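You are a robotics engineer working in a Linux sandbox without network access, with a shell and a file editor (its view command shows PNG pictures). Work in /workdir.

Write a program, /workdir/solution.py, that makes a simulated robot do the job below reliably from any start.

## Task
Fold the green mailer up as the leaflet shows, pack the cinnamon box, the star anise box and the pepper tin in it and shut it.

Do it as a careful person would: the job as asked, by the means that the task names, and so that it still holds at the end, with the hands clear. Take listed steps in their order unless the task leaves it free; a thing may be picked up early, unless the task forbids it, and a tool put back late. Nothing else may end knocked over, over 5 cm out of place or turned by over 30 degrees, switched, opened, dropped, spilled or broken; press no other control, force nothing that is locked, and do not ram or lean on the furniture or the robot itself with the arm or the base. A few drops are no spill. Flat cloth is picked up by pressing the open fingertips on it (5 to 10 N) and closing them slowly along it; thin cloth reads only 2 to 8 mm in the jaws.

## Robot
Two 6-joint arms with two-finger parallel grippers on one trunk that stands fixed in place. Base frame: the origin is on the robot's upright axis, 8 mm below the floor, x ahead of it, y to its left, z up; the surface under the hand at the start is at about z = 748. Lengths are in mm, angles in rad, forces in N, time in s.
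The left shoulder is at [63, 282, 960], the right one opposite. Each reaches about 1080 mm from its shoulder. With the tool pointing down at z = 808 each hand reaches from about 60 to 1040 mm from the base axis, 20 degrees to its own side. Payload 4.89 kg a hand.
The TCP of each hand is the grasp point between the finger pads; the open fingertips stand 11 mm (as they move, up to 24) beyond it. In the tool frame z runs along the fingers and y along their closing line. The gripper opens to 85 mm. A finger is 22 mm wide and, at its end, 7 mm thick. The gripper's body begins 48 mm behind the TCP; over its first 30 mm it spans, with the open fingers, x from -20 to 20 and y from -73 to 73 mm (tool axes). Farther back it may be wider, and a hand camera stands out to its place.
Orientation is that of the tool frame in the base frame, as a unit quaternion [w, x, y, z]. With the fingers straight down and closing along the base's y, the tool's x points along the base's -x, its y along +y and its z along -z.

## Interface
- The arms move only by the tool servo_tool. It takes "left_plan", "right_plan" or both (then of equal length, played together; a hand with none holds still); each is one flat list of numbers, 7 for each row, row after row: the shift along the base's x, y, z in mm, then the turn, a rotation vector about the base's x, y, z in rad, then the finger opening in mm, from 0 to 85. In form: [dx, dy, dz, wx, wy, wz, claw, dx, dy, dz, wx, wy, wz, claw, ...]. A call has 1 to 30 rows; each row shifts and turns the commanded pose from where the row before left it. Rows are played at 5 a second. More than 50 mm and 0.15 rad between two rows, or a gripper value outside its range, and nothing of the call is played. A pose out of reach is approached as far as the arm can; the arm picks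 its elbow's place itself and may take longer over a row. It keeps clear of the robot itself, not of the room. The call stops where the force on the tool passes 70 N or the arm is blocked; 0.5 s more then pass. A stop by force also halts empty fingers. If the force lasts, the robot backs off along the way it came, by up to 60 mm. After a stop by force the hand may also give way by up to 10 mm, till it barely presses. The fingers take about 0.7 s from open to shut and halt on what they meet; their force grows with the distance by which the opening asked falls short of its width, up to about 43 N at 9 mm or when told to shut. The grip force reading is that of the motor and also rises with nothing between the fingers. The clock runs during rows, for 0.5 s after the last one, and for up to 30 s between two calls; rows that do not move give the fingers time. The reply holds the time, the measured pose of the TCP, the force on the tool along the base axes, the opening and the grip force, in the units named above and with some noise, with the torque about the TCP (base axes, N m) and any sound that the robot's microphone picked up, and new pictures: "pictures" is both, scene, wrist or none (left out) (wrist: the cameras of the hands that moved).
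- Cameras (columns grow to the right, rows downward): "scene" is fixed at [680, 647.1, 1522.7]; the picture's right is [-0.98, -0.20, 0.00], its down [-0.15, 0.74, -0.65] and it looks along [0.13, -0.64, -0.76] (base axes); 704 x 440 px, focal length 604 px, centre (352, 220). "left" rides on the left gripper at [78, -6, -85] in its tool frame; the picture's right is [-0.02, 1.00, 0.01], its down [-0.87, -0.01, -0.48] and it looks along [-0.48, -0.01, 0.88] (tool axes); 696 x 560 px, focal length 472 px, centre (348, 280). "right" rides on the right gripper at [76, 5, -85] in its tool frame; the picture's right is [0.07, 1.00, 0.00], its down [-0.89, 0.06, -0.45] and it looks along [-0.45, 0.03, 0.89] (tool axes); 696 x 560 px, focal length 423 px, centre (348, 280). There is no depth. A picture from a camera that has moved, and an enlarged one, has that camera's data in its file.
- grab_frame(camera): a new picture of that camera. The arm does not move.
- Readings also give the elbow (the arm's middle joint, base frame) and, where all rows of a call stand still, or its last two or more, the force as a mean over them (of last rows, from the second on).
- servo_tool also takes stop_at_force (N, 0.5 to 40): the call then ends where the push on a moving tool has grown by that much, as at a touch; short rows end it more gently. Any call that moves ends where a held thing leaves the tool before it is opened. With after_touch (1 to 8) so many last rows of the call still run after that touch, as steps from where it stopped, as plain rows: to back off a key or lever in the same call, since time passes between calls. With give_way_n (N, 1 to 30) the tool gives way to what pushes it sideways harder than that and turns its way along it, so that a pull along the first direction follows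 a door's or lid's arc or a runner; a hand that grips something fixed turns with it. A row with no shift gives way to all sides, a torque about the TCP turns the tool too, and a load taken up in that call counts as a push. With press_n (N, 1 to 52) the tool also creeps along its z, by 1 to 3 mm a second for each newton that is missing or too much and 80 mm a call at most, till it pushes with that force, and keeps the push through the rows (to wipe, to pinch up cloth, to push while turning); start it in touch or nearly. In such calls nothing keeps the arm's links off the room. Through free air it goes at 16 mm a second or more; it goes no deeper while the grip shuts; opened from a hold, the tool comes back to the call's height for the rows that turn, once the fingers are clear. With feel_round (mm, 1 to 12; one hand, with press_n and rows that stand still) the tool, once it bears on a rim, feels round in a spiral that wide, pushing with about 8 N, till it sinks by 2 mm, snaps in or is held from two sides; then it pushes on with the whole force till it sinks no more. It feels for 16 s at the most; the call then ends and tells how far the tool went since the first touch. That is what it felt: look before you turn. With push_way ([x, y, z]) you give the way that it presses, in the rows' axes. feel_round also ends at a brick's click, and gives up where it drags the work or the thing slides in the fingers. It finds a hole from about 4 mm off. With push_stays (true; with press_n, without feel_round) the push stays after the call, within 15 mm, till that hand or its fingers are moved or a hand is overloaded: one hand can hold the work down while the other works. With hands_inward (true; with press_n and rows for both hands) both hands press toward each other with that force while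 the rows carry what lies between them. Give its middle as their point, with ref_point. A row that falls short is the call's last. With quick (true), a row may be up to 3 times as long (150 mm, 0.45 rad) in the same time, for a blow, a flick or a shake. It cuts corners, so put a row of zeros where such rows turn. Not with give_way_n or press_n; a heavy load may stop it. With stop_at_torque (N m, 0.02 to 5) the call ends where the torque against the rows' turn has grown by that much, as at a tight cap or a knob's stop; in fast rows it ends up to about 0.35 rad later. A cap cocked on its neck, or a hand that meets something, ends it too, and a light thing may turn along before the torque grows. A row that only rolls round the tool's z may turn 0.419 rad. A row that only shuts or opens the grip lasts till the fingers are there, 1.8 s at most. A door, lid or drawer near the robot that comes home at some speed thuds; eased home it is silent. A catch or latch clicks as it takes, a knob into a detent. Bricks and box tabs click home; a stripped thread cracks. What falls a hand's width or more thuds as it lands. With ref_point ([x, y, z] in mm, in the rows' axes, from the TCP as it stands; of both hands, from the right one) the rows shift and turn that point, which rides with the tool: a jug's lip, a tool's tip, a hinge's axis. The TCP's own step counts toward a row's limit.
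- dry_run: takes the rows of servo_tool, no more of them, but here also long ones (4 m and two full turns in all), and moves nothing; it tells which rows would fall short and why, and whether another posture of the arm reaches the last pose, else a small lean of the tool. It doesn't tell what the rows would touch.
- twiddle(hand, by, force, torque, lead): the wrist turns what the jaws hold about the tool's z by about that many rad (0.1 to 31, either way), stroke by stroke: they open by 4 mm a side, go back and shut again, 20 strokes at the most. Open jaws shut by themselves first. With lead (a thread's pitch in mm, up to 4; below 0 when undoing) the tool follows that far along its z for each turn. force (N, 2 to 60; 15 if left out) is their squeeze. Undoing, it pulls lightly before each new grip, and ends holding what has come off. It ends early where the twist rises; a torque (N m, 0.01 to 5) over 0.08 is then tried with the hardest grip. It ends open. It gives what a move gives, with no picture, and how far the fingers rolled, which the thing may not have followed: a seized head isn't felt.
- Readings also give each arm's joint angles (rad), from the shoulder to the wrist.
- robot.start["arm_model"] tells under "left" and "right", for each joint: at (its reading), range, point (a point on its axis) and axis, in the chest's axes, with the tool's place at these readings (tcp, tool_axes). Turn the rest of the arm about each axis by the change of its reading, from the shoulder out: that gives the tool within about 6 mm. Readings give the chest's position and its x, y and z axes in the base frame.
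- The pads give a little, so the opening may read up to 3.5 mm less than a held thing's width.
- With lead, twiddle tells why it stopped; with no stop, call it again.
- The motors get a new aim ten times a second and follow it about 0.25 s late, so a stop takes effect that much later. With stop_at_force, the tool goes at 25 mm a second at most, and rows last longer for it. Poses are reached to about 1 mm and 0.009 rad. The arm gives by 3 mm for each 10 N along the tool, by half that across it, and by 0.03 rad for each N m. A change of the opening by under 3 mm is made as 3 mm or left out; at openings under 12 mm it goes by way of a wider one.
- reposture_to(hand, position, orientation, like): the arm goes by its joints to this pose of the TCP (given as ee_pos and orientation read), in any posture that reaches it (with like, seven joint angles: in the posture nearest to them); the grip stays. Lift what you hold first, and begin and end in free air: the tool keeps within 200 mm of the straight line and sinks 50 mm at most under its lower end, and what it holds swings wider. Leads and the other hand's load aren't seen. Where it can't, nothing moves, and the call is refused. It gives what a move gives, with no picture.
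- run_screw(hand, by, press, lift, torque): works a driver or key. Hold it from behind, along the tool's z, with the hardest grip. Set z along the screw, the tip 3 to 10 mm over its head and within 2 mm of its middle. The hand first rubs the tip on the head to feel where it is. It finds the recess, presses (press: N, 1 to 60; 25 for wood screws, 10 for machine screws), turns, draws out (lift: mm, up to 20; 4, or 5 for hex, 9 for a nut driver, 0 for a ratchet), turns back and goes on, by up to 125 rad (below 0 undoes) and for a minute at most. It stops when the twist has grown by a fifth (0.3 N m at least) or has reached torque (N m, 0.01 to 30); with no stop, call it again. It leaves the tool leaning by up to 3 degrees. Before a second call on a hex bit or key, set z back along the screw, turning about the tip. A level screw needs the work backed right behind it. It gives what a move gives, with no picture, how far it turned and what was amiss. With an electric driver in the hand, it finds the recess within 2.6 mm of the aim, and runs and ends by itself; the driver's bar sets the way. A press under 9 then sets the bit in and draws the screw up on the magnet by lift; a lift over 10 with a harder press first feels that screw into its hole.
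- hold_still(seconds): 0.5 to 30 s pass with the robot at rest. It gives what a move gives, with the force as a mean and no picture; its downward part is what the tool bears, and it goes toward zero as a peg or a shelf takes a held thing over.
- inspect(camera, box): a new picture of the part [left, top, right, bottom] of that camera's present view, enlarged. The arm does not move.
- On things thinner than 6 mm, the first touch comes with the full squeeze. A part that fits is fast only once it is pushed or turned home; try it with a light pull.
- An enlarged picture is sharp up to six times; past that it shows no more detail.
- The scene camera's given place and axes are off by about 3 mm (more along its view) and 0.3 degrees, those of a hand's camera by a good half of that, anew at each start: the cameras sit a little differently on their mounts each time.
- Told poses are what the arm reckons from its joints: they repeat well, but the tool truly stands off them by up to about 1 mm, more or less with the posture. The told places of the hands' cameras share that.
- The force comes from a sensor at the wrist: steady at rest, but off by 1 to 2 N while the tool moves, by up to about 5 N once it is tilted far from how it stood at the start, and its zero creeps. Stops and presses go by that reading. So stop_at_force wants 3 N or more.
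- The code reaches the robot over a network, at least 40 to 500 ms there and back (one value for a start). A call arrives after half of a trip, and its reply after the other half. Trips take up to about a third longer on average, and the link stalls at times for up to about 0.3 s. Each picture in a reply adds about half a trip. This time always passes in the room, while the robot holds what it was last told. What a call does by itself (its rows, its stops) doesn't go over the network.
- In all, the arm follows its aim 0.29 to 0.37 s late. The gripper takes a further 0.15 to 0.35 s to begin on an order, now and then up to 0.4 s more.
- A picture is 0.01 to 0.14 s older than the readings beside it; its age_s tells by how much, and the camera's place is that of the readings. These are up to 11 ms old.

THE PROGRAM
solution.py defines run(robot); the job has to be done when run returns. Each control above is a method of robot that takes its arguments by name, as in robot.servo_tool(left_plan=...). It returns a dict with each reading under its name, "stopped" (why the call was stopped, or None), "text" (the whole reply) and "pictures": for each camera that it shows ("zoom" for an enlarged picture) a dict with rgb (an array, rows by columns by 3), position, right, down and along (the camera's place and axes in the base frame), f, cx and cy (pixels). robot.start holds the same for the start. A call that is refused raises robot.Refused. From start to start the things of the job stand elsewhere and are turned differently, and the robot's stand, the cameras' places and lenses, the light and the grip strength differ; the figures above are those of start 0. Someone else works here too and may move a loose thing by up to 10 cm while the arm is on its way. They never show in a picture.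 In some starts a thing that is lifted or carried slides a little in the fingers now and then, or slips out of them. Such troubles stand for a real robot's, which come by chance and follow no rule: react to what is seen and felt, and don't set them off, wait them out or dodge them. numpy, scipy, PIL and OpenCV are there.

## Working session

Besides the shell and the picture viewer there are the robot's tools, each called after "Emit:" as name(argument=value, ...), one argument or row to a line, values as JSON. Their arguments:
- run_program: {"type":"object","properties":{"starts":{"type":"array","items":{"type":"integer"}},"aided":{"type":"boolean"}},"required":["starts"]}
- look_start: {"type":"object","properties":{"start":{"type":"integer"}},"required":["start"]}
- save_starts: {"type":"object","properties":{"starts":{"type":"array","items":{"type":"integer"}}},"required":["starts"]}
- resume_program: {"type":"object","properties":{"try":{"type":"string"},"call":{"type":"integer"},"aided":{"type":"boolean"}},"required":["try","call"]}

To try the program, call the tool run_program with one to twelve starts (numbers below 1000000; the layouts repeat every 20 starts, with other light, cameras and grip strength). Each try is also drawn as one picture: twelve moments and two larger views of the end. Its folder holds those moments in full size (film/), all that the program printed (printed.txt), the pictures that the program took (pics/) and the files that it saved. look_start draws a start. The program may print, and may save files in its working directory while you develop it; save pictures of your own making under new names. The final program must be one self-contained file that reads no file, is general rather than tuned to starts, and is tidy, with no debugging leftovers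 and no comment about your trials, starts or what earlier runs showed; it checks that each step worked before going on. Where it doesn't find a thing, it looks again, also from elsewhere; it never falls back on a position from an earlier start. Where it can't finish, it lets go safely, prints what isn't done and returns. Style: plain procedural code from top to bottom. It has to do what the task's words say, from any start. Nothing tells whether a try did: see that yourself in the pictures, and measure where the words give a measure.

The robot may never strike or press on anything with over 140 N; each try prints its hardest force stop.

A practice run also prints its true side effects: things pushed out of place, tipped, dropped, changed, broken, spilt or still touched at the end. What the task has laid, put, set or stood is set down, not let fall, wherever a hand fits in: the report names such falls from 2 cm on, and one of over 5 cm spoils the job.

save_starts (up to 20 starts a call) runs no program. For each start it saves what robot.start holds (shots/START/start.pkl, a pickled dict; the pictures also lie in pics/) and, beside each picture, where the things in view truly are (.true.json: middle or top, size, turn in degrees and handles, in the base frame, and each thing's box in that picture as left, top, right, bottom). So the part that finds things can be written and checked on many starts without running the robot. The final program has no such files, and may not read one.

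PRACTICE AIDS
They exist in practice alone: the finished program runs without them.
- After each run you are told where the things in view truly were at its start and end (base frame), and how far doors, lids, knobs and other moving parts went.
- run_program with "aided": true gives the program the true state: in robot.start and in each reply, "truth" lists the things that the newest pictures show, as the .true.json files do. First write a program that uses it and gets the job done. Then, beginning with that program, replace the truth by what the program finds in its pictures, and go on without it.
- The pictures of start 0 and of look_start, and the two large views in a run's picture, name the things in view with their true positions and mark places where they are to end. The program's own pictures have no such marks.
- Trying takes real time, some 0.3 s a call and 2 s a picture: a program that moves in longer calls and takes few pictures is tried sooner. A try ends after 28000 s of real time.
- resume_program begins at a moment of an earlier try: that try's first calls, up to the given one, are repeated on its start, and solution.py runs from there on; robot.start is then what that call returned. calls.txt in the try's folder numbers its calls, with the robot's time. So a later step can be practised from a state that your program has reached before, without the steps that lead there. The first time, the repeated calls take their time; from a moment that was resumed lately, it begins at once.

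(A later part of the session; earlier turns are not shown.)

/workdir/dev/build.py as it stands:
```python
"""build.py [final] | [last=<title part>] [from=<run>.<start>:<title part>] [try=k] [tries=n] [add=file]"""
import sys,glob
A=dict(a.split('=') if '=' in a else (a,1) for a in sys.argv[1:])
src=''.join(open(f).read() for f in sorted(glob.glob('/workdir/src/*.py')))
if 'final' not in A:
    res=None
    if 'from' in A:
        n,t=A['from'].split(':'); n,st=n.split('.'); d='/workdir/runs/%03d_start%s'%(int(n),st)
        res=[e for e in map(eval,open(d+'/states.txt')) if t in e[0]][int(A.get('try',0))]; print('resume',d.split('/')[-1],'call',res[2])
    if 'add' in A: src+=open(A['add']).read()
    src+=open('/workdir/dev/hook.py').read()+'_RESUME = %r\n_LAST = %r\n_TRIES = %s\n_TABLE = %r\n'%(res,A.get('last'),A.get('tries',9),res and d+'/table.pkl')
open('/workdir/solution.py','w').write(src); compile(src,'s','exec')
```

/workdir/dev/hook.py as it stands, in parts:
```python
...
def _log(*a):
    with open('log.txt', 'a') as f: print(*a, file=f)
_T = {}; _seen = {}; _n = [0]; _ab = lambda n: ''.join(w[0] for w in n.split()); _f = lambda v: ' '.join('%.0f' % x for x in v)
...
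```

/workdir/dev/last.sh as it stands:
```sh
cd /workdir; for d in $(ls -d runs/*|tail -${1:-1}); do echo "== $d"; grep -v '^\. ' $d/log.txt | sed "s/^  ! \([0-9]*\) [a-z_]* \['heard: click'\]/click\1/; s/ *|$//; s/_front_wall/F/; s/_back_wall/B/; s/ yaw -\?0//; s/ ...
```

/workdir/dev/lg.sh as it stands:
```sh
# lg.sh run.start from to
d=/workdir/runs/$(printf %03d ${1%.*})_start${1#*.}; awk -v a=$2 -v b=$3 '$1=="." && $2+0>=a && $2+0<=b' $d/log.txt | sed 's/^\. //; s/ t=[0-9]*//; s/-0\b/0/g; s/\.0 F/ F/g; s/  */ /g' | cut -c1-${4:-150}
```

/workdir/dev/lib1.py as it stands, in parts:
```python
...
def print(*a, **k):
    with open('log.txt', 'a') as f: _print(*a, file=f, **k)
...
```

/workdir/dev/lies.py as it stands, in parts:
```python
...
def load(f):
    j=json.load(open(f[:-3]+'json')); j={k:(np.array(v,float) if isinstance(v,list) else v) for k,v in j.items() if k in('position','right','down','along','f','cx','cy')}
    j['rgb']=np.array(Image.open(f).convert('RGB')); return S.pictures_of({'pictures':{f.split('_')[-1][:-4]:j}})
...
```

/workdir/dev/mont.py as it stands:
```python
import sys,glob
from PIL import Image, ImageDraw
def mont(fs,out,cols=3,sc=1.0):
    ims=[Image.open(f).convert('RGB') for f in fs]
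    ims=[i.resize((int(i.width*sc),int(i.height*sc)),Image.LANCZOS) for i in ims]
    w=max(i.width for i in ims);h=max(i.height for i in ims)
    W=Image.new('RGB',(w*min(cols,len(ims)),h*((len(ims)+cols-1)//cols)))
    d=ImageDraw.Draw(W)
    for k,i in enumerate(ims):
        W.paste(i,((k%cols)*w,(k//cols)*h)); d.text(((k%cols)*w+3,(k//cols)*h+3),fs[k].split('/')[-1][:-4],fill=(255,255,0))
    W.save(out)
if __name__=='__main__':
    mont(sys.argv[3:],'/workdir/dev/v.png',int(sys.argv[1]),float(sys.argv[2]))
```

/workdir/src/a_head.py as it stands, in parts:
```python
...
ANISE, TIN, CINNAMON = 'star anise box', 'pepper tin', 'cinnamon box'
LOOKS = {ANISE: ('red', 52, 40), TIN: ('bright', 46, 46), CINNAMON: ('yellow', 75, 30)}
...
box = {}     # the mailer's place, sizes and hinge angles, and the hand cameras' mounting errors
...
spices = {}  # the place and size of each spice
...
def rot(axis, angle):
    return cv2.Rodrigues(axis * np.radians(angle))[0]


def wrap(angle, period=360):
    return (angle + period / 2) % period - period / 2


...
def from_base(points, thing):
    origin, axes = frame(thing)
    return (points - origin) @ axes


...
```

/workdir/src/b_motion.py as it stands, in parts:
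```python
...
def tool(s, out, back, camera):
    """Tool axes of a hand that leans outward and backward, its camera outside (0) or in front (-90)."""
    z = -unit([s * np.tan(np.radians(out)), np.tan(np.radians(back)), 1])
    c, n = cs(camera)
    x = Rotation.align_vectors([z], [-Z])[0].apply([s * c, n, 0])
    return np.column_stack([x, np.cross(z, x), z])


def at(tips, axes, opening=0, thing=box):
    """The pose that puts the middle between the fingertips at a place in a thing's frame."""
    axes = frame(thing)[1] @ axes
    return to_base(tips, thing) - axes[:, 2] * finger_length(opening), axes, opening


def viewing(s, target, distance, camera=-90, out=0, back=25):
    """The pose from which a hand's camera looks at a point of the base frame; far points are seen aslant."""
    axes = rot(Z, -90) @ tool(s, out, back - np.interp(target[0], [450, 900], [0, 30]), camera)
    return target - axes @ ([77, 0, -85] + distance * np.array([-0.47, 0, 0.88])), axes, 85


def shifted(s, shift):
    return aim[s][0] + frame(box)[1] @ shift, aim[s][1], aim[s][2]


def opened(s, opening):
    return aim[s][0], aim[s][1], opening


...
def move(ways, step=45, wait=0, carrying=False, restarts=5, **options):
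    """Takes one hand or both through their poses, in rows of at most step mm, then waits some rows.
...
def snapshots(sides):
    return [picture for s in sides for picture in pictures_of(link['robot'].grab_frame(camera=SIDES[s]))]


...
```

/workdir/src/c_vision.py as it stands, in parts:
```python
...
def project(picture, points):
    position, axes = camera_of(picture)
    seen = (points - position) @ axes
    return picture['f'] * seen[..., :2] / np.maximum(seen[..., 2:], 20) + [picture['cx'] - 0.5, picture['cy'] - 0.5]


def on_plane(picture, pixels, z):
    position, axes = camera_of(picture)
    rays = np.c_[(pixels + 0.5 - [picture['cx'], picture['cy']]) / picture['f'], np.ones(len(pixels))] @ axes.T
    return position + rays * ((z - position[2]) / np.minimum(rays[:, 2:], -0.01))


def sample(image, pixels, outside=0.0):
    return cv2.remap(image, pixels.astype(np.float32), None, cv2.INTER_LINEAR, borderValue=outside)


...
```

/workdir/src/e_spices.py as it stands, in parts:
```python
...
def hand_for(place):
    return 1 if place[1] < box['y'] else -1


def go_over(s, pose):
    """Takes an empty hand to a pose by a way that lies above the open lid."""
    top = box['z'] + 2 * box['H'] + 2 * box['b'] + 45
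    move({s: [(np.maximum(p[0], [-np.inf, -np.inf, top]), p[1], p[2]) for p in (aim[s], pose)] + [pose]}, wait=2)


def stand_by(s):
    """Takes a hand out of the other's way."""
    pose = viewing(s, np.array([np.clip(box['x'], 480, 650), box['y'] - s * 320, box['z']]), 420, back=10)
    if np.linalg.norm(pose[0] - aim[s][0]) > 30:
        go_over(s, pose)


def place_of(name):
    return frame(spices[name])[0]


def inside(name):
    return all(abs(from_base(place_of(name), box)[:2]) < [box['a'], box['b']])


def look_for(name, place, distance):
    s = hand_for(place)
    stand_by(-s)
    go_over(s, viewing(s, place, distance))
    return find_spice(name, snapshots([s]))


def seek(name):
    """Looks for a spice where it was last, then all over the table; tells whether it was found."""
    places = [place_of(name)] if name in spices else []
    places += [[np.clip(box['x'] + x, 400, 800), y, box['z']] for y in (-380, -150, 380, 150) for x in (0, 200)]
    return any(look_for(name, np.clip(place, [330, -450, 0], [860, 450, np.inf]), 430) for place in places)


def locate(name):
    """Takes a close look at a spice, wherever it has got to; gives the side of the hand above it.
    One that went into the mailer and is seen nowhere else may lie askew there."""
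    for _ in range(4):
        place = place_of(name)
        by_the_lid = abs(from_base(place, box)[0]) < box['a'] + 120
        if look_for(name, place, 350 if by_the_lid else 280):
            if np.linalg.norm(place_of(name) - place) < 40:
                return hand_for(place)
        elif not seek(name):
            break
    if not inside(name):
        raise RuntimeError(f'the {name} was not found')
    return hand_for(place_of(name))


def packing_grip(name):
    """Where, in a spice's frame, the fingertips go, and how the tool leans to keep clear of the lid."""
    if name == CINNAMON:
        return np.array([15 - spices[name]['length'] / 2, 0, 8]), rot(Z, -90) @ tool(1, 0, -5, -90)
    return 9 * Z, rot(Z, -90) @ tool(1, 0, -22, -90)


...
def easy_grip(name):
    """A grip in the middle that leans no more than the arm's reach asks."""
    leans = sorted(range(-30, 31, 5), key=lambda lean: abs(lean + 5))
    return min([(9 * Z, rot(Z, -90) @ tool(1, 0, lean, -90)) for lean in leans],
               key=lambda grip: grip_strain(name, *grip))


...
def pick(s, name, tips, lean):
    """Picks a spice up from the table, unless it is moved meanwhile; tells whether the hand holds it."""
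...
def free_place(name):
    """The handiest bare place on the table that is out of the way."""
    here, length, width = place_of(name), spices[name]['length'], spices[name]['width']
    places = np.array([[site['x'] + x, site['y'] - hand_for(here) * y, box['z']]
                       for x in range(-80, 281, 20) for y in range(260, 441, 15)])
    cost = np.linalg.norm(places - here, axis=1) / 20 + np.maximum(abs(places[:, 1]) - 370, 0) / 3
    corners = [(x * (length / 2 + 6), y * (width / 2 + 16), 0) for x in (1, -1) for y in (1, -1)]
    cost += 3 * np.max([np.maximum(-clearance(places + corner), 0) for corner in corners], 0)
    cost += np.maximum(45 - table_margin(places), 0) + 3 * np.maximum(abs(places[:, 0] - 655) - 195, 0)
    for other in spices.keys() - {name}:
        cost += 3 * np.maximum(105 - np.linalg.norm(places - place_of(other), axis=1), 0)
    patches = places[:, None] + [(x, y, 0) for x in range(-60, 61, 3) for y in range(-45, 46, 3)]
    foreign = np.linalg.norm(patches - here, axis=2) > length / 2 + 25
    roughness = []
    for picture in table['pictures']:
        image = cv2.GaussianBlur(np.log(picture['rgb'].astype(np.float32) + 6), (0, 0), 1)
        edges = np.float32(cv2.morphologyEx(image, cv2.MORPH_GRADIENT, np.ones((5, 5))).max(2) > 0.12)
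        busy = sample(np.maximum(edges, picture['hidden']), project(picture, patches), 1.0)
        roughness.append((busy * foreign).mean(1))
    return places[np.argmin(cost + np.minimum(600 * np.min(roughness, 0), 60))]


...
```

View /workdir/runs/093_start274/film.png

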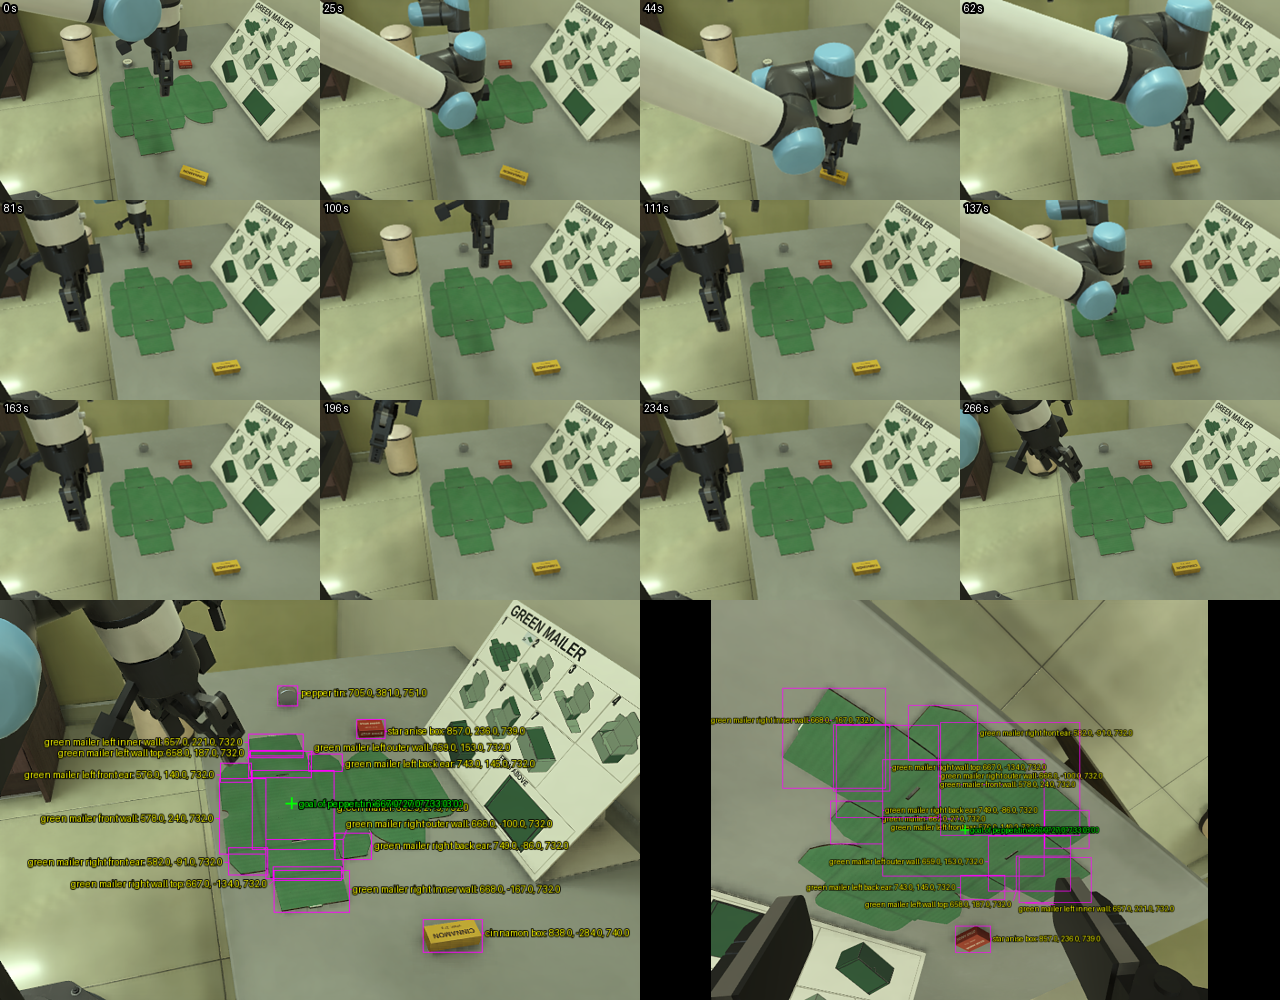

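```bash
cd /workdir && cat src/c_vision.py; sh dev/lg.sh 93.274 33 48 150; ls runs/093_start274/pics | grep png | sed -n 8,30p | tr '\n' ' '
```

```text
# ---------------------------------------------------------------- seeing

def pictures_of(reply):
    """The reply's pictures, with colour measures that are taken relative to the table's colour.
    Glare washes yellow out, so what is very bright next to yellow counts as yellow."""
    result = []
    for camera, picture in reply['pictures'].items():
        log = np.log(cv2.GaussianBlur(picture['rgb'].astype(np.float32), (0, 0), 0.7) + 6)
        tint, bright = log[..., 1:2] - log[..., ::2], log.mean(2)
        plain = (bright > 4.1) & (abs(tint - [-0.06, 0.12]) < [0.2, 0.3]).all(2)
        if not plain.any():
            continue
        green, warm = np.moveaxis(tint - np.median(tint[plain], 0), 2, 0)
        bright = bright - np.median(bright[plain])
        card = (green > 0.17) & (warm > -0.05)
        hidden = (bright < -0.8) & (abs(green) < 0.17)
        votes = np.where(card, 1, np.where(hidden, 0, -1)).astype(np.float32)
        cuts = cv2.morphologyEx(np.clip(green, 0, 0.3), cv2.MORPH_BLACKHAT, np.ones((9, 9)))
        yellow = np.clip(warm, 0, 0.7) * (green < 0.04) * (warm > -1.5 * green - 0.1)
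        vivid = cv2.erode(np.uint8((yellow > 0.42) & (bright > -0.6)), np.ones((3, 3)))
        glare = np.clip(2 * (bright - 0.25), 0, 0.6) * cv2.dilate(vivid, np.ones((121, 121)))
        result.append(dict(
            picture, camera=camera, axes=np.column_stack([picture['right'], picture['down'], picture['along']]),
            cuts=3 * cv2.GaussianBlur(cuts, (0, 0), 1.5), hidden=hidden.astype(np.float32),
            bright=np.clip(bright, -0.5, 1) - 2 * np.clip(green - 0.15, 0, 0.3),
            green=np.clip(green, 0, 0.4), red=np.clip(-green, 0, 0.7) * (warm < 0.1 - 1.2 * green),
            yellow=np.maximum(yellow, glare * (green < 0.04)),
            votes=cv2.resize(votes, None, fx=0.25, fy=0.25, interpolation=cv2.INTER_AREA)))
    return result


def camera_of(picture):
    """The camera's place and axes, corrected by its mounting error."""
    error = np.array([box.get((picture['camera'], k), 0.0) for k in range(6)])
    return picture['position'] + picture['axes'] @ error[:3], picture['axes'] @ rot(error[3:], 1)


def project(picture, points):
    position, axes = camera_of(picture)
    seen = (points - position) @ axes
    return picture['f'] * seen[..., :2] / np.maximum(seen[..., 2:], 20) + [picture['cx'] - 0.5, picture['cy'] - 0.5]


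def on_plane(picture, pixels, z):
    position, axes = camera_of(picture)
    rays = np.c_[(pixels + 0.5 - [picture['cx'], picture['cy']]) / picture['f'], np.ones(len(pixels))] @ axes.T
    return position + rays * ((z - position[2]) / np.minimum(rays[:, 2:], -0.01))


def sample(image, pixels, outside=0.0):
    return cv2.remap(image, pixels.astype(np.float32), None, cv2.INTER_LINEAR, borderValue=outside)


def silhouette(outlines, shape):
    mask = np.zeros(shape, np.uint8)
    for outline in outlines:
        cv2.fillPoly(mask, [np.int32(np.round(outline * 16))], 1, shift=4)
    return mask


def agreement(mailer, pictures):
    """Green pixels less other pixels under the mailer's silhouette."""
    faces = mailer_faces(mailer)
    corners, ends = np.vstack(faces), np.cumsum([len(face) for face in faces])[:-1]
    return sum((silhouette(np.split((project(p, corners) - 1.5) / 4, ends), p['votes'].shape) * p['votes']).sum()
               for p in pictures)


def cut_edges(mailer, pictures):
    """How much of the panels' outlines lies on the thin brown lines that cut card shows."""
    score = 0
    for picture in pictures:
        outlines = [np.int32(np.round(project(picture, face) * 16)) for face in mailer_faces(mailer)]
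        drawn = cv2.polylines(np.zeros(picture['cuts'].shape, np.uint8), outlines, True, 1, shift=4)
        score += picture['cuts'][drawn > 0].sum()
    return score


def match(mailer, pictures, steps):
    """Roughly fits the named numbers of the mailer, in ever smaller steps, to the green areas."""
    best = agreement(mailer, pictures)
    for scale in (1, 0.5, 0.25, 0.1):
        before = None
        while best != before:
            before = best
            for name, step in steps.items():
                for sign in (1, -1):
                    trial = {**mailer, name: mailer[name] + sign * scale * step}
                    score = agreement(trial, pictures)
                    if score > best + 2:
                        best, mailer = score, trial
    return mailer


def find_edges(thing, picture, search):
    """Seeks colour edges across the thing's silhouette. Gives, for points of the silhouette, their
    make-up from the corners, their offset, the normal, the distance to the edge and if one is there."""
    faces = thing['faces'](thing)
    corners, first, outlines, blends, offsets, normals = np.vstack(faces), 0, [], [], [], []
    for face in faces:
        offset = unit(np.cross(face, np.roll(face, -1, 0)).sum(0)) * thing['thickness'] / 2
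        offset *= np.sign(offset @ (picture['position'] - face[0]))
        outline = project(picture, face + offset)
        outlines.append(outline)
        sense = np.sign(cv2.contourArea(np.float32(outline), True))
        for i, step in enumerate(np.roll(outline, -1, 0) - outline):
            count = min(int(np.linalg.norm(step) / 6 + 0.7), 60)
            for share in (np.arange(count) + 0.5) / max(count, 1):
                blend = np.zeros(len(corners))
                blend[[first + i, first + (i + 1) % len(face)]] = 1 - share, share
                blends.append(blend)
                offsets.append(offset)
                normals.append(sense * unit([step[1], -step[0]]))
        first += len(face)
    blends, offsets = np.reshape(blends, (-1, len(corners))), np.reshape(offsets, (-1, 3))
    normals = np.reshape(normals, (-1, 2))
    if not len(normals):
        return blends, offsets, normals, np.zeros(0), np.zeros(0, bool)
    reach_out = np.arange(-search - 2, search + 2.1, 0.5)
    lines = project(picture, blends @ corners + offsets)[:, None] + reach_out[:, None] * normals[:, None]
    covered = sample(silhouette(outlines, picture['hidden'].shape), lines[:, reach_out >= 3]).any(1)
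    keep = ~covered & (sample(picture['hidden'], lines[:, [0, -1]], 1.0).max(1) < 0.5)
    profiles = sample(picture[thing['colour']], lines)[keep]
    fall = np.maximum(profiles[:, :-4] - profiles[:, 4:], 0)
    middles = reach_out[2:-2]
    peak = middles[(fall * (1 - 0.3 * abs(middles) / search)).argmax(1)]
    near = fall * (abs(middles - peak[:, None]) <= 2) + 1e-9
    return blends[keep], offsets[keep], normals[keep], near @ middles / near.sum(1), fall.max(1) > 0.07


def fit(thing, pictures, spreads, searches=(12, 8, 5, 4, 4)):
    """Fits the named numbers of a thing, each known beforehand to within its spread, to the edges
    in the pictures. Gives the share of the visible silhouette that lies on an edge."""
    names, spread = list(spreads), np.array(list(spreads.values()), float)
    gone, share = np.zeros(len(names)), 0
    for search in searches:
        edges = [find_edges(thing, picture, search) for picture in pictures]

        def positions():
            corners = np.vstack(thing['faces'](thing))
            return np.concatenate([(project(picture, blends @ corners + offsets) * normals).sum(1)
                                   for picture, (blends, offsets, normals, _, _) in zip(pictures, edges)])

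        if sum(edge[4].sum() for edge in edges) < 10:
            return 0
        miss, found = (np.concatenate([edge[k] for edge in edges]) for k in (3, 4))
        present, slopes = positions(), []
        for name, step in zip(names, spread / 100):
            thing[name] += step
            slopes.append((positions() - present) * 100)
            thing[name] -= step
        slopes = np.array(slopes)
        weighted = slopes * found / (1 + (3 * miss / search) ** 2) ** 2 / 4
        change = np.linalg.solve(weighted @ slopes.T + np.eye(len(names)), weighted @ miss - gone)
        gone += change
        for name, step in zip(names, change * spread):
            thing[name] += step
        share = np.mean(found & (abs(miss - change @ slopes) < 2.5))
    return share


def find_blank(pictures):
    """Finds the flat blank wherever it lies and however it is turned; gives how well it fits."""
    box.update(dict.fromkeys([*HINGES, *MOUNTING], 0.0), z=742, a=88, b=53, H=57,
               thickness=3, colour='green', faces=mailer_faces)
    guesses = [match({**box, 'x': x, 'y': 0, 'yaw': yaw}, pictures, {'x': 50, 'y': 50, 'yaw': 15})
               for x in (430, 680) for yaw in range(-180, 180, 45)]
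    box.update(max(guesses, key=lambda guess: agreement(guess, pictures)))
    box.update(match(box, pictures, {'x': 10, 'y': 10, 'yaw': 4, 'a': 6, 'b': 3, 'H': 3}))
    return fit(box, pictures, {**BLANK, 'z': 10}, (20, 14, 10, 7, 5, 4))


def recognise(pictures, doubtful, beyond=14):
    """Fits the mailer anew, near its last place or wherever it has been pushed; gives how well it fits.
    The doubtful hinges may stand anywhere up to so far beyond their expected angles."""
    guesses = [dict(box), dict(match(box, pictures, {'x': 40, 'y': 40, 'yaw': 12}))]
    for guess in guesses:
        fit(guess, pictures, {'x': 15, 'y': 15, 'yaw': 8}, (12, 6))
        for name in doubtful:
            trials = [{**guess, name: angle} for angle in np.arange(-40, box[name] + beyond, 4)]
            guess.update(max(trials, key=lambda trial: agreement(trial, pictures) + cut_edges(trial, pictures)
                             - abs(trial[name] - box[name]) / 2))
    spreads = {'x': 15, 'y': 15, 'yaw': 8, **{name: 4 if name in doubtful else 2 for name in HINGES}}
    shares = [fit(guess, pictures, spreads) for guess in guesses]
    if max(shares) > 0.5:
        box.update(guesses[np.argmax(shares)])
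    return max(shares)


def carton_guesses(name, picture):
    """Places and turns of patches that have about a carton's colour and size."""
    colour, length, width = LOOKS[name]
    for level in (0.4, 0.2):
        mask = cv2.morphologyEx(np.uint8(picture[colour] > level), cv2.MORPH_OPEN, np.ones((3, 3)))
        mask = cv2.morphologyEx(mask, cv2.MORPH_CLOSE, np.ones((7, 7)))
        for contour in cv2.findContours(mask, cv2.RETR_EXTERNAL, cv2.CHAIN_APPROX_SIMPLE)[0]:
            outline = np.float32(on_plane(picture, contour[:, 0], box['z'] + 12)[:, :2])
            (x, y), sides, yaw = cv2.minAreaRect(outline)
            if 0.5 < cv2.contourArea(outline) / (length * width) < 2.5 and max(sides) < length + 40:
                yield x, y, yaw
                yield x, y, yaw + 90


def tin_guesses(picture):
    """Places of discs that are brighter than what lies round them on all sides."""
    grid = np.stack(np.meshgrid(np.arange(100, 1150, 2), np.arange(-650, 650, 2), box['z'] + 18), -1)[:, :, 0]
    flat = sample(picture['bright'], project(picture, grid))
    disc = cv2.morphologyEx(flat, cv2.MORPH_CLOSE, np.ones((3, 3)))
    ways = np.transpose(cs(np.arange(0, 360, 22.5)))
    rims = [np.roll(disc, np.int32(np.round(8 * way)), (0, 1)) - np.roll(flat, np.int32(np.round(14 * way)), (0, 1))
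            for way in ways]
    score = cv2.GaussianBlur(np.sort(rims, 0)[1], (0, 0), 1)
    for _ in range(2):
        row, column = np.unravel_index(score.argmax(), score.shape)
        if score[row, column] > 0.09:
            yield grid[row, column, 0], grid[row, column, 1], 0
        cv2.circle(score, (int(column), int(row)), 15, 0, -1)


def find_spice(name, pictures):
    """Finds a spice on the table and notes it in spices; tells whether it was found."""
    colour, length, width = LOOKS[name]
    spreads = {'x': 15, 'y': 15, 'width': 3, 'height': 1}
    if name != TIN:
        spreads.update(yaw=15, length=4)
    best = 0.55
    for picture in pictures:
        for x, y, yaw in tin_guesses(picture) if name == TIN else carton_guesses(name, picture):
            if not (100 < x < 1150 and abs(y) < 650):
                continue
            spice = dict(x=x, y=y, z=box['z'], yaw=yaw, length=length, width=width, height=18, thickness=0,
                         colour=colour, faces=tin_faces if name == TIN else carton_faces)
            score = fit(spice, pictures, spreads, (10, 7, 5, 4))
            score -= 3 * ((spice['length'] / length - 1) ** 2 + (spice['width'] / width - 1) ** 2)
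            outline = cv2.convexHull(np.float32(project(picture, np.vstack(spice['faces'](spice)))))
            score *= min(6 * find_edges(spice, picture, 4)[4].sum() / cv2.arcLength(outline, True), 1)
            if score > best:
                handy = 45 * hand_for(frame(spice)[0])
                best, spices[name] = score, {**spice, 'yaw': handy + wrap(spice['yaw'] - handy, 180)}
    return best > 0.55


34 pick:4 L[-258 -31 54] w66.8 F[0 1 0] box 1 1 0
36 pick:8 L[-258 -31 14] w66.8 F[-1 0 0] box 1 1 0
37 pick:9 L[-258 -31 9] w43.2 F[-1 0 1] box 1 1 0
38 pick:10 L[-258 -31 46] w43.2 F[1 0 0] box 1 1 0
39 put_aside:9 L[-342 44 24] w37.2 F[0 0 0] box 1 1 0
40 go_over:3 L[-343 11 156] w85 F[0 0 -1] box 1 1 0
42 go_over:3 L[-344 -38 298] w85 F[0 0 0] box 1 1 0
44 go_over:3 L[-324 -138 266] w85 F[0 0 0] box 1 1 0
45 go_over:3 R[405 -81 301] w85 F[0 -1 0] box 1 1 0
47 go_over:3 R[407 11 286] w85 F[0 0 -1] box 1 1 0
009_right.png 010_left.png 020_right.png 021_left.png 025_right.png 028_right.png 039_right.png 043_left.png 045_left.png 053_left.png 056_left.png 059_right.png 062_right.png 064_right.png 067_right.png 070_left.png 073_left.png 076_left.png 078_left.png 082_right.png 083_left.png 085_right.png 086_left.png 
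```

```bash
cd /workdir && python3 dev/mont.py 2 0.8 runs/093_start274/pics/053_left.png runs/093_start274/pics/056_left.png; ls -t dev/*.png | head -1
```

```text
dev/v.png
```

View /workdir/dev/v.png

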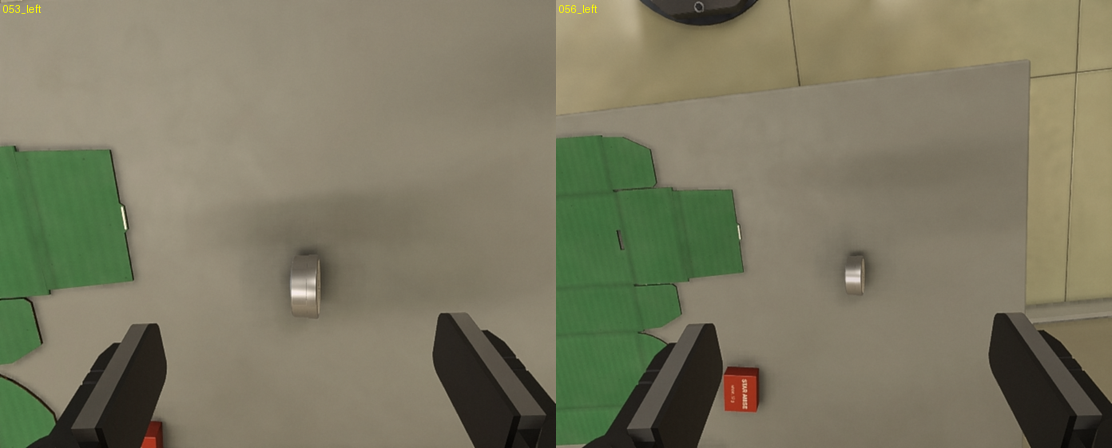

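```bash
cd /workdir && cp -r src /tmp/src_v5b && python3 - <<'EOF'
p='src/e_spices.py'; s=open(p).read()
old=s[s.index("def locate(name):"):s.index("def packing_grip")]
new='''def spot(name):
    """Looks near where a spice was last for a patch of about its size, as it shows when it has fallen on
    another face. Notes its place and gives its narrow and its long side with their directions, or None."""
    place, s = place_of(name), hand_for(place_of(name))
    _, length, width = LOOKS[name]
    stand_by(-s)
    go_over(s, viewing(s, place, 350))
    for picture in snapshots([s]):
        mask = cv2.morphologyEx(rough(picture), cv2.MORPH_CLOSE, np.ones((15, 15)))
        mask = cv2.erode(np.uint8(mask * (picture['green'] < 0.17)), np.ones((5, 5)))
        for contour in cv2.findContours(mask, cv2.RETR_EXTERNAL, cv2.CHAIN_APPROX_SIMPLE)[0]:
            middle, sides, yaw = cv2.minAreaRect(np.float32(on_plane(picture, contour[:, 0], box['z'] + 15)[:, :2]))
            taken = any(np.linalg.norm(place_of(other)[:2] - middle) < 25 for other in spices.keys() - {name})
            sized = 12 < min(sides) < width + 12 and 0.7 * length < max(sides) < length + 18
            if sized and not taken and np.linalg.norm(place[:2] - middle) < 120:
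                spices[name]['x'], spices[name]['y'] = middle
                return sorted(zip(sides, (yaw, yaw + 90)))
    return None


def tip_flat(name):
    """Tips a spice over that has come to stand on edge; tells whether one stood there."""
    sides = spot(name)
    if not sides or sides[0][0] > 0.75 * sides[1][0]:
        return False
    spice, across = spices[name], rot(Z, sides[0][1] - spices[name]['yaw']) @ X
    s, axes, height = hand_for(place_of(name)), easy_grip(name)[1], 0.8 * spice['width']
    go_over(s, at(-32 * across + 80 * Z, axes, 0, spice))
    move({s: [at(x * across + height * Z, axes, 0, spice) for x in (-32, 12)]}, step=5, stop_at_force=6)
    move({s: shifted(s, 50 * Z)}, step=10)
    return True


def locate(name):
    """Takes a close look at a spice, wherever it has got to; gives the side of the hand above it.
    One that is recognised nowhere may lie askew in the mailer, stand on edge or lie upside down."""
    for _ in range(4):
        place = place_of(name)
        by_the_lid = abs(from_base(place, box)[0]) < box['a'] + 120
        if look_for(name, place, 350 if by_the_lid else 280):
            if np.linalg.norm(place_of(name) - place) < 40:
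                return hand_for(place)
        elif not seek(name) and (inside(name) or not tip_flat(name)):
            break
    if not inside(name) and not spot(name):
        raise RuntimeError(f'the {name} was not found')
    return hand_for(place_of(name))


'''
s=s.replace(old,new)
old='''        image = cv2.GaussianBlur(np.log(picture['rgb'].astype(np.float32) + 6), (0, 0), 1)
        edges = np.float32(cv2.morphologyEx(image, cv2.MORPH_GRADIENT, np.ones((5, 5))).max(2) > 0.12)
        busy = sample(np.maximum(edges, picture['hidden']), project(picture, patches), 1.0)
'''
new='''        busy = sample(np.maximum(rough(picture), picture['hidden']), project(picture, patches), 1.0)
'''
assert old in s
s=s.replace(old,new)
open(p,'w').write(s)
p='src/c_vision.py'; s=open(p).read()
s=s.replace('''def camera_of(picture):''','''def rough(picture):
    """1 where the picture shows edges, 0 where it is plain."""
    image = cv2.GaussianBlur(np.log(picture['rgb'].astype(np.float32) + 6), (0, 0), 1)
    return np.float32(cv2.morphologyEx(image, cv2.MORPH_GRADIENT, np.ones((5, 5))).max(2) > 0.12)


def camera_of(picture):''',1)
open(p,'w').write(s)
EOF
cat dev/snaps.py; cat src/d_place.py | sed -n 1,60p
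```

```text
"""pairs the saved program state (snapNNN.pkl) with the pictures of a run"""
import glob,pickle,json,numpy as np
from PIL import Image
def pairs(d):
    S=sorted(glob.glob(d+'/snap*.pkl'),key=lambda f:int(f.split('snap')[-1][:-4])); P=sorted((f for f in glob.glob(d+'/pics/*.png') if not f.split('/')[-1].startswith('000_')),key=lambda f:int(f.split('/')[-1].split('_')[0]))
    P=P[len(P)-len(S):]
    return [dict(pickle.load(open(s,'rb')),n=int(s.split('snap')[-1][:-4]),png=p) for s,p in zip(S,P)]
def reply(png):
    j=json.load(open(png[:-4]+'.json')); cam=png.split('_')[-1][:-4]
    from rect import loadpic
    return {'pictures':{cam:loadpic(png)}}
def program():
    return compile(''.join(open(f).read() for f in sorted(glob.glob('/workdir/src/*.py'))),'/workdir/solution.py','exec')
# ---------------------------------------------------------------- finding and placing the blank

def survey():
    """Measures the blank, and the cameras' mounting errors, from several sides."""
    pictures = pictures_of(link['reply'])
    for elsewhere, distance in ((480, 460), (650, 500), (560, 430), (420, 480)):
        middle = to_base(35 * Y, box) if find_blank(pictures) > 0.4 else np.array([elsewhere, 0, 742])
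        middle = np.clip(middle, [430, -120, 725], [760, 120, 760])
        move({s: viewing(s, middle - s * 200 * Y, distance) for s in SIDES}, wait=2)
        pictures = snapshots(SIDES)
        if find_blank(pictures) < 0.5:
            continue
        for camera in (-20, 40):
            move({s: viewing(s, middle - s * 20 * Y, 420, camera, 8, -camera / 3) for s in SIDES}, wait=2)
            pictures += snapshots(SIDES)
        if fit(box, pictures, {**BLANK, 'z': 10}) > 0.65:
            box['z'] += feel_card()
            fit(box, pictures, BLANK)
            table['pictures'] = pictures
            return
    raise RuntimeError('the mailer was not found')


def feel_card():
    """Touches the flat card with both hands; gives how much higher it lies than was thought."""
    square = rot(Z, -90 - box['yaw'])
    move({s: [at(square @ [85 * s, 0, z] + 5 * Y, square @ tool(s, 12, 0, -90)) for z in (170, 25)] for s in SIDES},
         wait=1)
    heights = []
    for s in SIDES:
        if move({s: shifted(s, -35 * Z)}, step=2, stop_at_force=6):
            raise RuntimeError('the card was not felt')
        heights.append(fingertips(s)[2] - extent(aim[s][1], -Z) - 3)
    rise(SIDES, 120)
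    return np.mean(heights)


def look(*doubtful, sides=tuple(SIDES)):
    """Finds anew where the mailer stands and how its hinges stand, above all the doubtful ones."""
    rise(sides, box['H'] + 25)
    pictures = []
    for out, back, distance in ((12, 2, 390), (5, 8, 490), (20, 15, 450)):
        middle = to_base([0, 10, 40], box)
        move({s: viewing(s, middle - s * 40 * Y, distance, -45, out, back) for s in sides}, wait=2)
        pictures = snapshots(sides) + pictures
        if recognise(pictures, doubtful) > 0.5:
            return
    if recognise(pictures, HINGES, 70) < 0.5:
        raise RuntimeError('the mailer was not recognised')


def table_margin(points):
    """How far points lie behind any front edge that the table can have, given where things lay on it."""
    normals = np.array(cs(np.arange(-24, 25, 6)))
    return (points[:, :2] @ normals - (table['points'][:, :2] @ normals).min(0)).min(1)


def reach_back(place):
    """How far the blank reaches toward the leaflet, whichever way that may be turned."""
    return (np.vstack(mailer_faces({**box, **place}))[:, :2] @ [[1, 1, 1], [-0.45, 0, 0.45]]).max(0)
```

```bash
cd /workdir && cat > dev/onedge.py <<'EOF'


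def stand_on_edge(attempt, name, lengthwise, sense, turn):
    s = locate(name); sp = spices[name]
    th = {**sp, 'yaw': wrap(sp['yaw'] + 90 * lengthwise - 45 * s, 180) + 45 * s if name != TIN else 0}
    w, up = (sp['length'], sp['width']) if lengthwise else (sp['width'], sp['length'] if name != TIN else sp['width'])
    A = lambda l: rot(Z, -90) @ tool(1, 0, l, -90)
    go_over(s, at(70 * Z, A(45 * sense), min(w + 20, 85), th))
    move({s: at(11 * Z, A(45 * sense), min(w + 20, 85), th)}, step=8, stop_at_force=8)
    move({s: at(10.5 * Z, A(45 * sense), w - 4, th)}, wait=4)
    g = {**th, 'x': min(th['x'], 760), 'yaw': turn}
    move({s: [at(60 * Z, A(45 * sense), w - 4, th), at(70 * Z, A(-45 * sense), w - 4, g), at((up / 2 + 12) * Z, A(-45 * sense), w - 4, g)]}, step=10)
    move({s: shifted(s, -20 * Z)}, step=2, stop_at_force=4)
    move({s: opened(s, min(w + 12, 85))}, wait=3)
    move({s: shifted(s, 70 * Z)}, step=10)
    sp.update(x=g['x'] + 15, y=g['y'] - 15)
    _log('  stood', name, _T[name]['centre'], _T[name]['tilt'])
    s = locate(name)
    _log('  then', name, _T[name]['centre'], _T[name]['tilt'], 'found', place_of(name), 'call', _n[0])
    if name == TIN:
        ok = pick(s, name, *easy_grip(name)); _log('  pick', ok)
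        if ok:
            move({s: shifted(s, -45 * Z)}, step=3, stop_at_force=4); move({s: opened(s, 70)}, wait=2)


_spot = spot
def spot(name):
    r = _spot(name); _log('  spot', name, r and np.array(r).round().tolist(), place_of(name), 'true', _T[name]['centre'], _T[name]['tilt'], 'call', _n[0]); return r


_all = steps
def steps():
    return _all()[:1] + [('tin a', {}, stand_on_edge, TIN, 0, 1, 0), ('cinn', {}, stand_on_edge, CINNAMON, 1, -1, 20), ('anise', {}, stand_on_edge, ANISE, 1, -1, -25), ('tin b', {}, stand_on_edge, TIN, 0, -1, 0)]
EOF
python3 dev/build.py add=dev/onedge.py tries=2 && echo ok; sh dev/last.sh 88 2>/dev/null | head -3; for n in 270 272 275 276 277 278 279; do ls -d shots/$((n-260)) >/dev/null 2>&1 && python3 - <<EOF
import json,glob
T={}
for f in glob.glob('/workdir/shots/$((n-260))/**/*.true.json',recursive=True):
    j=json.load(open(f)); j=j if isinstance(j,list) else j.get('things',j)
    T.update({t['name']:t.get('centre') for t in j if t['name'] in ('green mailer','pepper tin','cinnamon box','star anise box')})
print($n,T)
EOF
done
```

```text
ok
== runs/055_start114
prepare @0  | site 657 20 abH [95.9 54.2 61.2] off [ 0.4  0.2 -0.4 -1.2];priseF @59 fw=24;creaseB @76 fw=46 bw=26;raise_lid @96 bw=44;make_room @108 fw=50;standB @123 bw=153 lbe=-24 rbe=-24 |bw 93/153;standF @138 fw=85 bw=92;fold_ears 1 @152 bw=79 rbe=96 rfe=94;fold_ears -1 @169 bw=69 lbe=96 lfe=92;prise_side -1 @186 liw=20;raise_side -1 @204 low=41;click243;roll_side -1 @222 bw=90 lbe=89 liw=86 low=90 lwt=94;prise_side 1 @251 riw=24;raise_side 1 @269 row=41;click309;roll_side 1 @287 rlw=6 rbe=90 riw=89 rwt=90 row=89;pack star @317  | lies 44 21 10 aim 45 21;pack pepp @338  | lies -48 27 10 aim -47 25;pack cinn @358  | lies 0 4 11 aim -0 4;fold_wing 1 @379 rlw=92;fold_flap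 @393 tf=52;fold_wing -1 @410 llw=92;shut_lid @424 l=90 tf=90;end t=1024;
== runs/055_start117
270 {'green mailer': [795.0, 31.0, 732.0], 'cinnamon box': [718.0, 309.0, 741.0], 'star anise box': [828.0, 237.0, 739.0], 'pepper tin': [752.0, -267.0, 741.0]}
272 {'green mailer': [597.0, -12.0, 735.0], 'cinnamon box': [779.0, 248.0, 742.0], 'star anise box': [678.0, 238.0, 743.0], 'pepper tin': [512.0, -266.0, 744.0]}
275 {'green mailer': [434.0, -64.0, 734.0], 'cinnamon box': [566.0, 238.0, 742.0], 'star anise box': [513.0, 370.0, 741.0], 'pepper tin': [419.0, -296.0, 741.0]}
276 {'green mailer': [417.0, -52.0, 741.0], 'cinnamon box': [390.0, 239.0, 749.0], 'star anise box': [317.0, -290.0, 749.0], 'pepper tin': [527.0, 253.0, 748.0]}
277 {'green mailer': [760.0, 12.0, 734.0], 'cinnamon box': [926.0, 184.0, 742.0], 'star anise box': [528.0, -204.0, 741.0], 'pepper tin': [840.0, 263.0, 742.0]}
278 {'green mailer': [381.0, -8.0, 735.0], 'cinnamon box': [308.0, 247.0, 743.0], 'star anise box': [500.0, 264.0, 743.0], 'pepper tin': [419.0, -268.0, 742.0]}
279 {'green mailer': [494.0, -29.0, 745.0], 'cinnamon box': [372.0, -318.0, 752.0], 'star anise box': [662.0, 318.0, 752.0], 'pepper tin': [712.0, 132.0, 752.0]}
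```

Emit:
run_program(
  starts=[272,270],
  aided=true,
)

```text
start 272: the program ran to its end; ended at 297 s after 138 calls; force stops 0; side effects: none; picture: runs/094_start272/film.png
truly, at the start (base frame, mm): green mailer middle [597.0, -12.0, 735.0], turned -131.0 degrees; cinnamon box middle [779.0, 248.0, 742.0], turned 108.0 degrees; green mailer inside top [601.0, -15.0, 737.0], turned -131.0 degrees; star anise box middle [678.0, 238.0, 743.0], turned 147.0 degrees; pepper tin middle [512.0, -266.0, 744.0], turned -155.0 degrees; green mailer right back ear middle [587.0, -147.0, 735.0], turned to 0.0 degrees (shut 90.0, open 0.0); green mailer right wall top middle [499.0, -125.0, 735.0], turned to -0.0 degrees (shut 90.0, open 0.0); green mailer right outer wall middle [520.0, -101.0, 735.0], turned to -0.0 degrees (shut 90.0, open 0.0); green mailer right inner wall middle [478.0, -149.0, 735.0], turned to -0.0 degrees (shut 90.0, open 0.0); green mailer right lid wing middle [656.0, -194.0, 735.0], turned to 0.0 degrees (shut 90.0, open 0.0); green mailer left front ear middle [608.0, 123.0, 735.0], turned to -0.0 degrees (shut 90.0, open 0.0); green mailer right front ear middle [465.0, -41.0, 735.0], turned to -0.0 degrees (shut 90.0, open 0.0); green mailer back wall middle [660.0, -66.0, 735.0], turned to -0.0 degrees (shut 90.0, open 0.0); green mailer left inner wall middle [717.0, 125.0, 735.0], turned to -0.0 degrees (shut 90.0, open 0.0); green mailer left wall top middle [696.0, 101.0, 735.0], turned to -0.0 degrees (shut 90.0, open 0.0); green mailer lid middle [720.0, -119.0, 735.0], turned to -0.0 degrees (shut 90.0, open 0.0)
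truly, at the end (base frame, mm): 
truly, parts that move: green mailer right back ear turns from 90 (shut) to 0 (open) degrees: 0 at the start, 0 to 0 on the way, 0 at the end; green mailer right wall top turns from 90 (shut) to 0 (open) degrees: -0 at the start, -0 to -0 on the way, -0 at the end; green mailer right outer wall turns from 90 (shut) to 0 (open) degrees: -0 at the start, -0 to -0 on the way, -0 at the end; green mailer right inner wall turns from 90 (shut) to 0 (open) degrees: -0 at the start, -0 to -0 on the way, -0 at the end; green mailer right lid wing turns from 90 (shut) to 0 (open) degrees: 0 at the start, 0 to 0 on the way, 0 at the end; green mailer left front ear turns from 90 (shut) to 0 (open) degrees: -0 at the start, -0 to -0 on the way, -0 at the end; green mailer right front ear turns from 90 (shut) to 0 (open) degrees: -0 at the start, -0 to -0 on the way, -0 at the end; green mailer back wall turns from 90 (shut) to 0 (open) degrees: -0 at the start, -0 to -0 on the way, -0 at the end
Trouble in trying to cinn: a pose is out of reach
Trouble in drawing the left hand back: a pose is out of reach
Trouble in trying to cinn: a pose is out of reach
Trouble in drawing the left hand back: a pose is out of reach

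start 270: the program ran to its end; ended at 164 s after 86 calls; force stops 0; side effects: none; picture: runs/094_start270/film.png
truly, at the start (base frame, mm): green mailer middle [795.0, 31.0, 732.0], turned -70.0 degrees; cinnamon box middle [718.0, 309.0, 741.0], turned 61.0 degrees; green mailer inside top [799.0, 32.0, 734.0], turned -70.0 degrees; star anise box middle [828.0, 237.0, 739.0], turned 37.0 degrees; pepper tin middle [752.0, -267.0, 741.0], turned 130.0 degrees; green mailer right front ear middle [761.0, -93.0, 732.0], turned to -0.0 degrees (shut 90.0, open 0.0); green mailer front wall middle [724.0, 5.0, 732.0], turned to 0.0 degrees (shut 90.0, open 0.0); green mailer left inner wall middle [736.0, 192.0, 732.0], turned to -0.0 degrees (shut 90.0, open 0.0); green mailer left front ear middle [689.0, 103.0, 732.0], turned to -0.0 degrees (shut 90.0, open 0.0); green mailer left wall top middle [746.0, 165.0, 732.0], turned to -0.0 degrees (shut 90.0, open 0.0); green mailer left outer wall middle [757.0, 137.0, 732.0], turned to -0.0 degrees (shut 90.0, open 0.0); green mailer right outer wall middle [834.0, -75.0, 732.0], turned to -0.0 degrees (shut 90.0, open 0.0); green mailer right wall top middle [844.0, -104.0, 732.0], turned to -0.0 degrees (shut 90.0, open 0.0); green mailer right inner wall middle [854.0, -131.0, 732.0], turned to -0.0 degrees (shut 90.0, open 0.0)
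truly, at the end (base frame, mm): green mailer middle [795.0, 31.0, 732.0], turned -70.0 degrees; cinnamon box middle [820.0, 370.0, 741.0], turned 180.0 degrees; green mailer inside top [799.0, 32.0, 734.0], turned -70.0 degrees; star anise box middle [839.0, 460.0, 739.0], turned 0.0 degrees; pepper tin middle [801.0, -300.0, 741.0], turned 130.0 degrees; green mailer left inner wall middle [736.0, 192.0, 732.0], turned to -0.0 degrees (shut 90.0, open 0.0); green mailer left front ear middle [689.0, 103.0, 732.0], turned to -0.0 degrees (shut 90.0, open 0.0); green mailer left wall top middle [746.0, 165.0, 732.0], turned to -0.0 degrees (shut 90.0, open 0.0); green mailer left outer wall middle [757.0, 137.0, 732.0], turned to 0.0 degrees (shut 90.0, open 0.0); green mailer right front ear middle [761.0, -93.0, 732.0], turned to 0.0 degrees (shut 90.0, open 0.0); green mailer front wall middle [724.0, 5.0, 732.0], turned to 0.0 degrees (shut 90.0, open 0.0); green mailer left back ear middle [830.0, 155.0, 732.0], turned to 0.0 degrees (shut 90.0, open 0.0); green mailer right outer wall middle [834.0, -75.0, 732.0], turned to 0.0 degrees (shut 90.0, open 0.0); green mailer right wall top middle [844.0, -104.0, 732.0], turned to -0.0 degrees (shut 90.0, open 0.0); green mailer right inner wall middle [854.0, -131.0, 732.0], turned to -0.0 degrees (shut 90.0, open 0.0); green mailer back wall middle [867.0, 57.0, 732.0], turned to -0.0 degrees (shut 90.0, open 0.0)
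truly, parts that move: green mailer right front ear turns from 90 (shut) to 0 (open) degrees: -0 at the start, -0 to -0 on the way, 0 at the end; green mailer front wall turns from 90 (shut) to 0 (open) degrees: 0 at the start, 0 to 0 on the way, 0 at the end; green mailer left inner wall turns from 90 (shut) to 0 (open) degrees: -0 at the start, -0 to -0 on the way, -0 at the end; green mailer left front ear turns from 90 (shut) to 0 (open) degrees: -0 at the start, -0 to -0 on the way, -0 at the end; green mailer left wall top turns from 90 (shut) to 0 (open) degrees: -0 at the start, -0 to -0 on the way, -0 at the end; green mailer left outer wall turns from 90 (shut) to 0 (open) degrees: -0 at the start, -0 to -0 on the way, 0 at the end; green mailer right outer wall turns from 90 (shut) to 0 (open) degrees: -0 at the start, -0 to -0 on the way, 0 at the end; green mailer right wall top turns from 90 (shut) to 0 (open) degrees: -0 at the start, -0 to -0 on the way, -0 at the end
Trouble in trying to tin a: a pose is out of reach
Trouble in trying to tin a: a pose is out of reach
```

```bash
cd /workdir && for n in 272 270; do echo == $n; grep -v '^\. ' runs/094_start$n/log.txt | cut -c1-170 | head -24; done
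```

```text
== 272
prepare @0  | site 556 -20 abH [89.4 53.3 57. ] off [ 0.4 -0.2 -1.1 -1.4]
  stood pepper tin [581.0, -356.0, 758.0] 81
  spot pepper tin [[42.0, 160.0], [58.0, 70.0]] [ 581.1 -358.4  732.6] true [581.0, -356.0, 758.0] 81 call 93
  then pepper tin [544.0, -353.0, 744.0] 180 found [ 543.2 -352.7  732.6] call 98
  pick False
stand_on_edge pepp 0 1 0 @59  |
  stood cinnamon box [758.0, 256.0, 748.0] 90
  ! 115 go_over ['left hand out of reach, approached as far as the arm can: row 3 (row 3: joint 3 at its end (1 is at the shoulder); short by 32.0 mm and 0.0 rad)']
  EXC RuntimeError('a pose is out of reach') stand_on_edge:1426 locate:770 look_for:720 go_over:699 move:257
  ! 117 withdraw ['left hand out of reach, approached as far as the arm can: row 1 (row 1: joint 3 at its end (1 is at the shoulder); short by 9.0 mm and 0.0 rad)']
stand_on_edge cinn 1 -1 20 @104  |
  stood cinnamon box [763.0, 258.0, 745.0] 180
  ! 132 go_over ['left hand out of reach, approached as far as the arm can: row 3 (row 3: joint 3 at its end (1 is at the shoulder); short by 32.0 mm and 0.0 rad)']
  EXC RuntimeError('a pose is out of reach') stand_on_edge:1426 locate:770 look_for:720 go_over:699 move:257
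  ! 134 withdraw ['left hand out of reach, approached as far as the arm can: row 1 (row 1: joint 3 at its end (1 is at the shoulder); short by 7.0 mm and 0.0 rad)']
stand_on_edge cinn 1 -1 20 AGAIN @121  |
end t=296
== 270
prepare @0  | site 740 20 abH [86.8 49.8 52.5] off [ 0.8  0.3 -0.8 -1. ]
  ! 74 go_over ['right hand out of reach, approached as far as the arm can: row 7 (row 7: joint 3 at its end (1 is at the shoulder); short by 11.0 mm and 0.122 rad)']
  EXC RuntimeError('a pose is out of reach') stand_on_edge:1416 go_over:699 move:257
stand_on_edge pepp 0 1 0 @70  |
  ! 82 go_over ['right hand out of reach, approached as far as the arm can: row 7 (row 7: joint 3 at its end (1 is at the shoulder); short by 11.0 mm and 0.122 rad)']
  EXC RuntimeError('a pose is out of reach') stand_on_edge:1416 go_over:699 move:257
stand_on_edge pepp 0 1 0 AGAIN @78  |
end t=164
```

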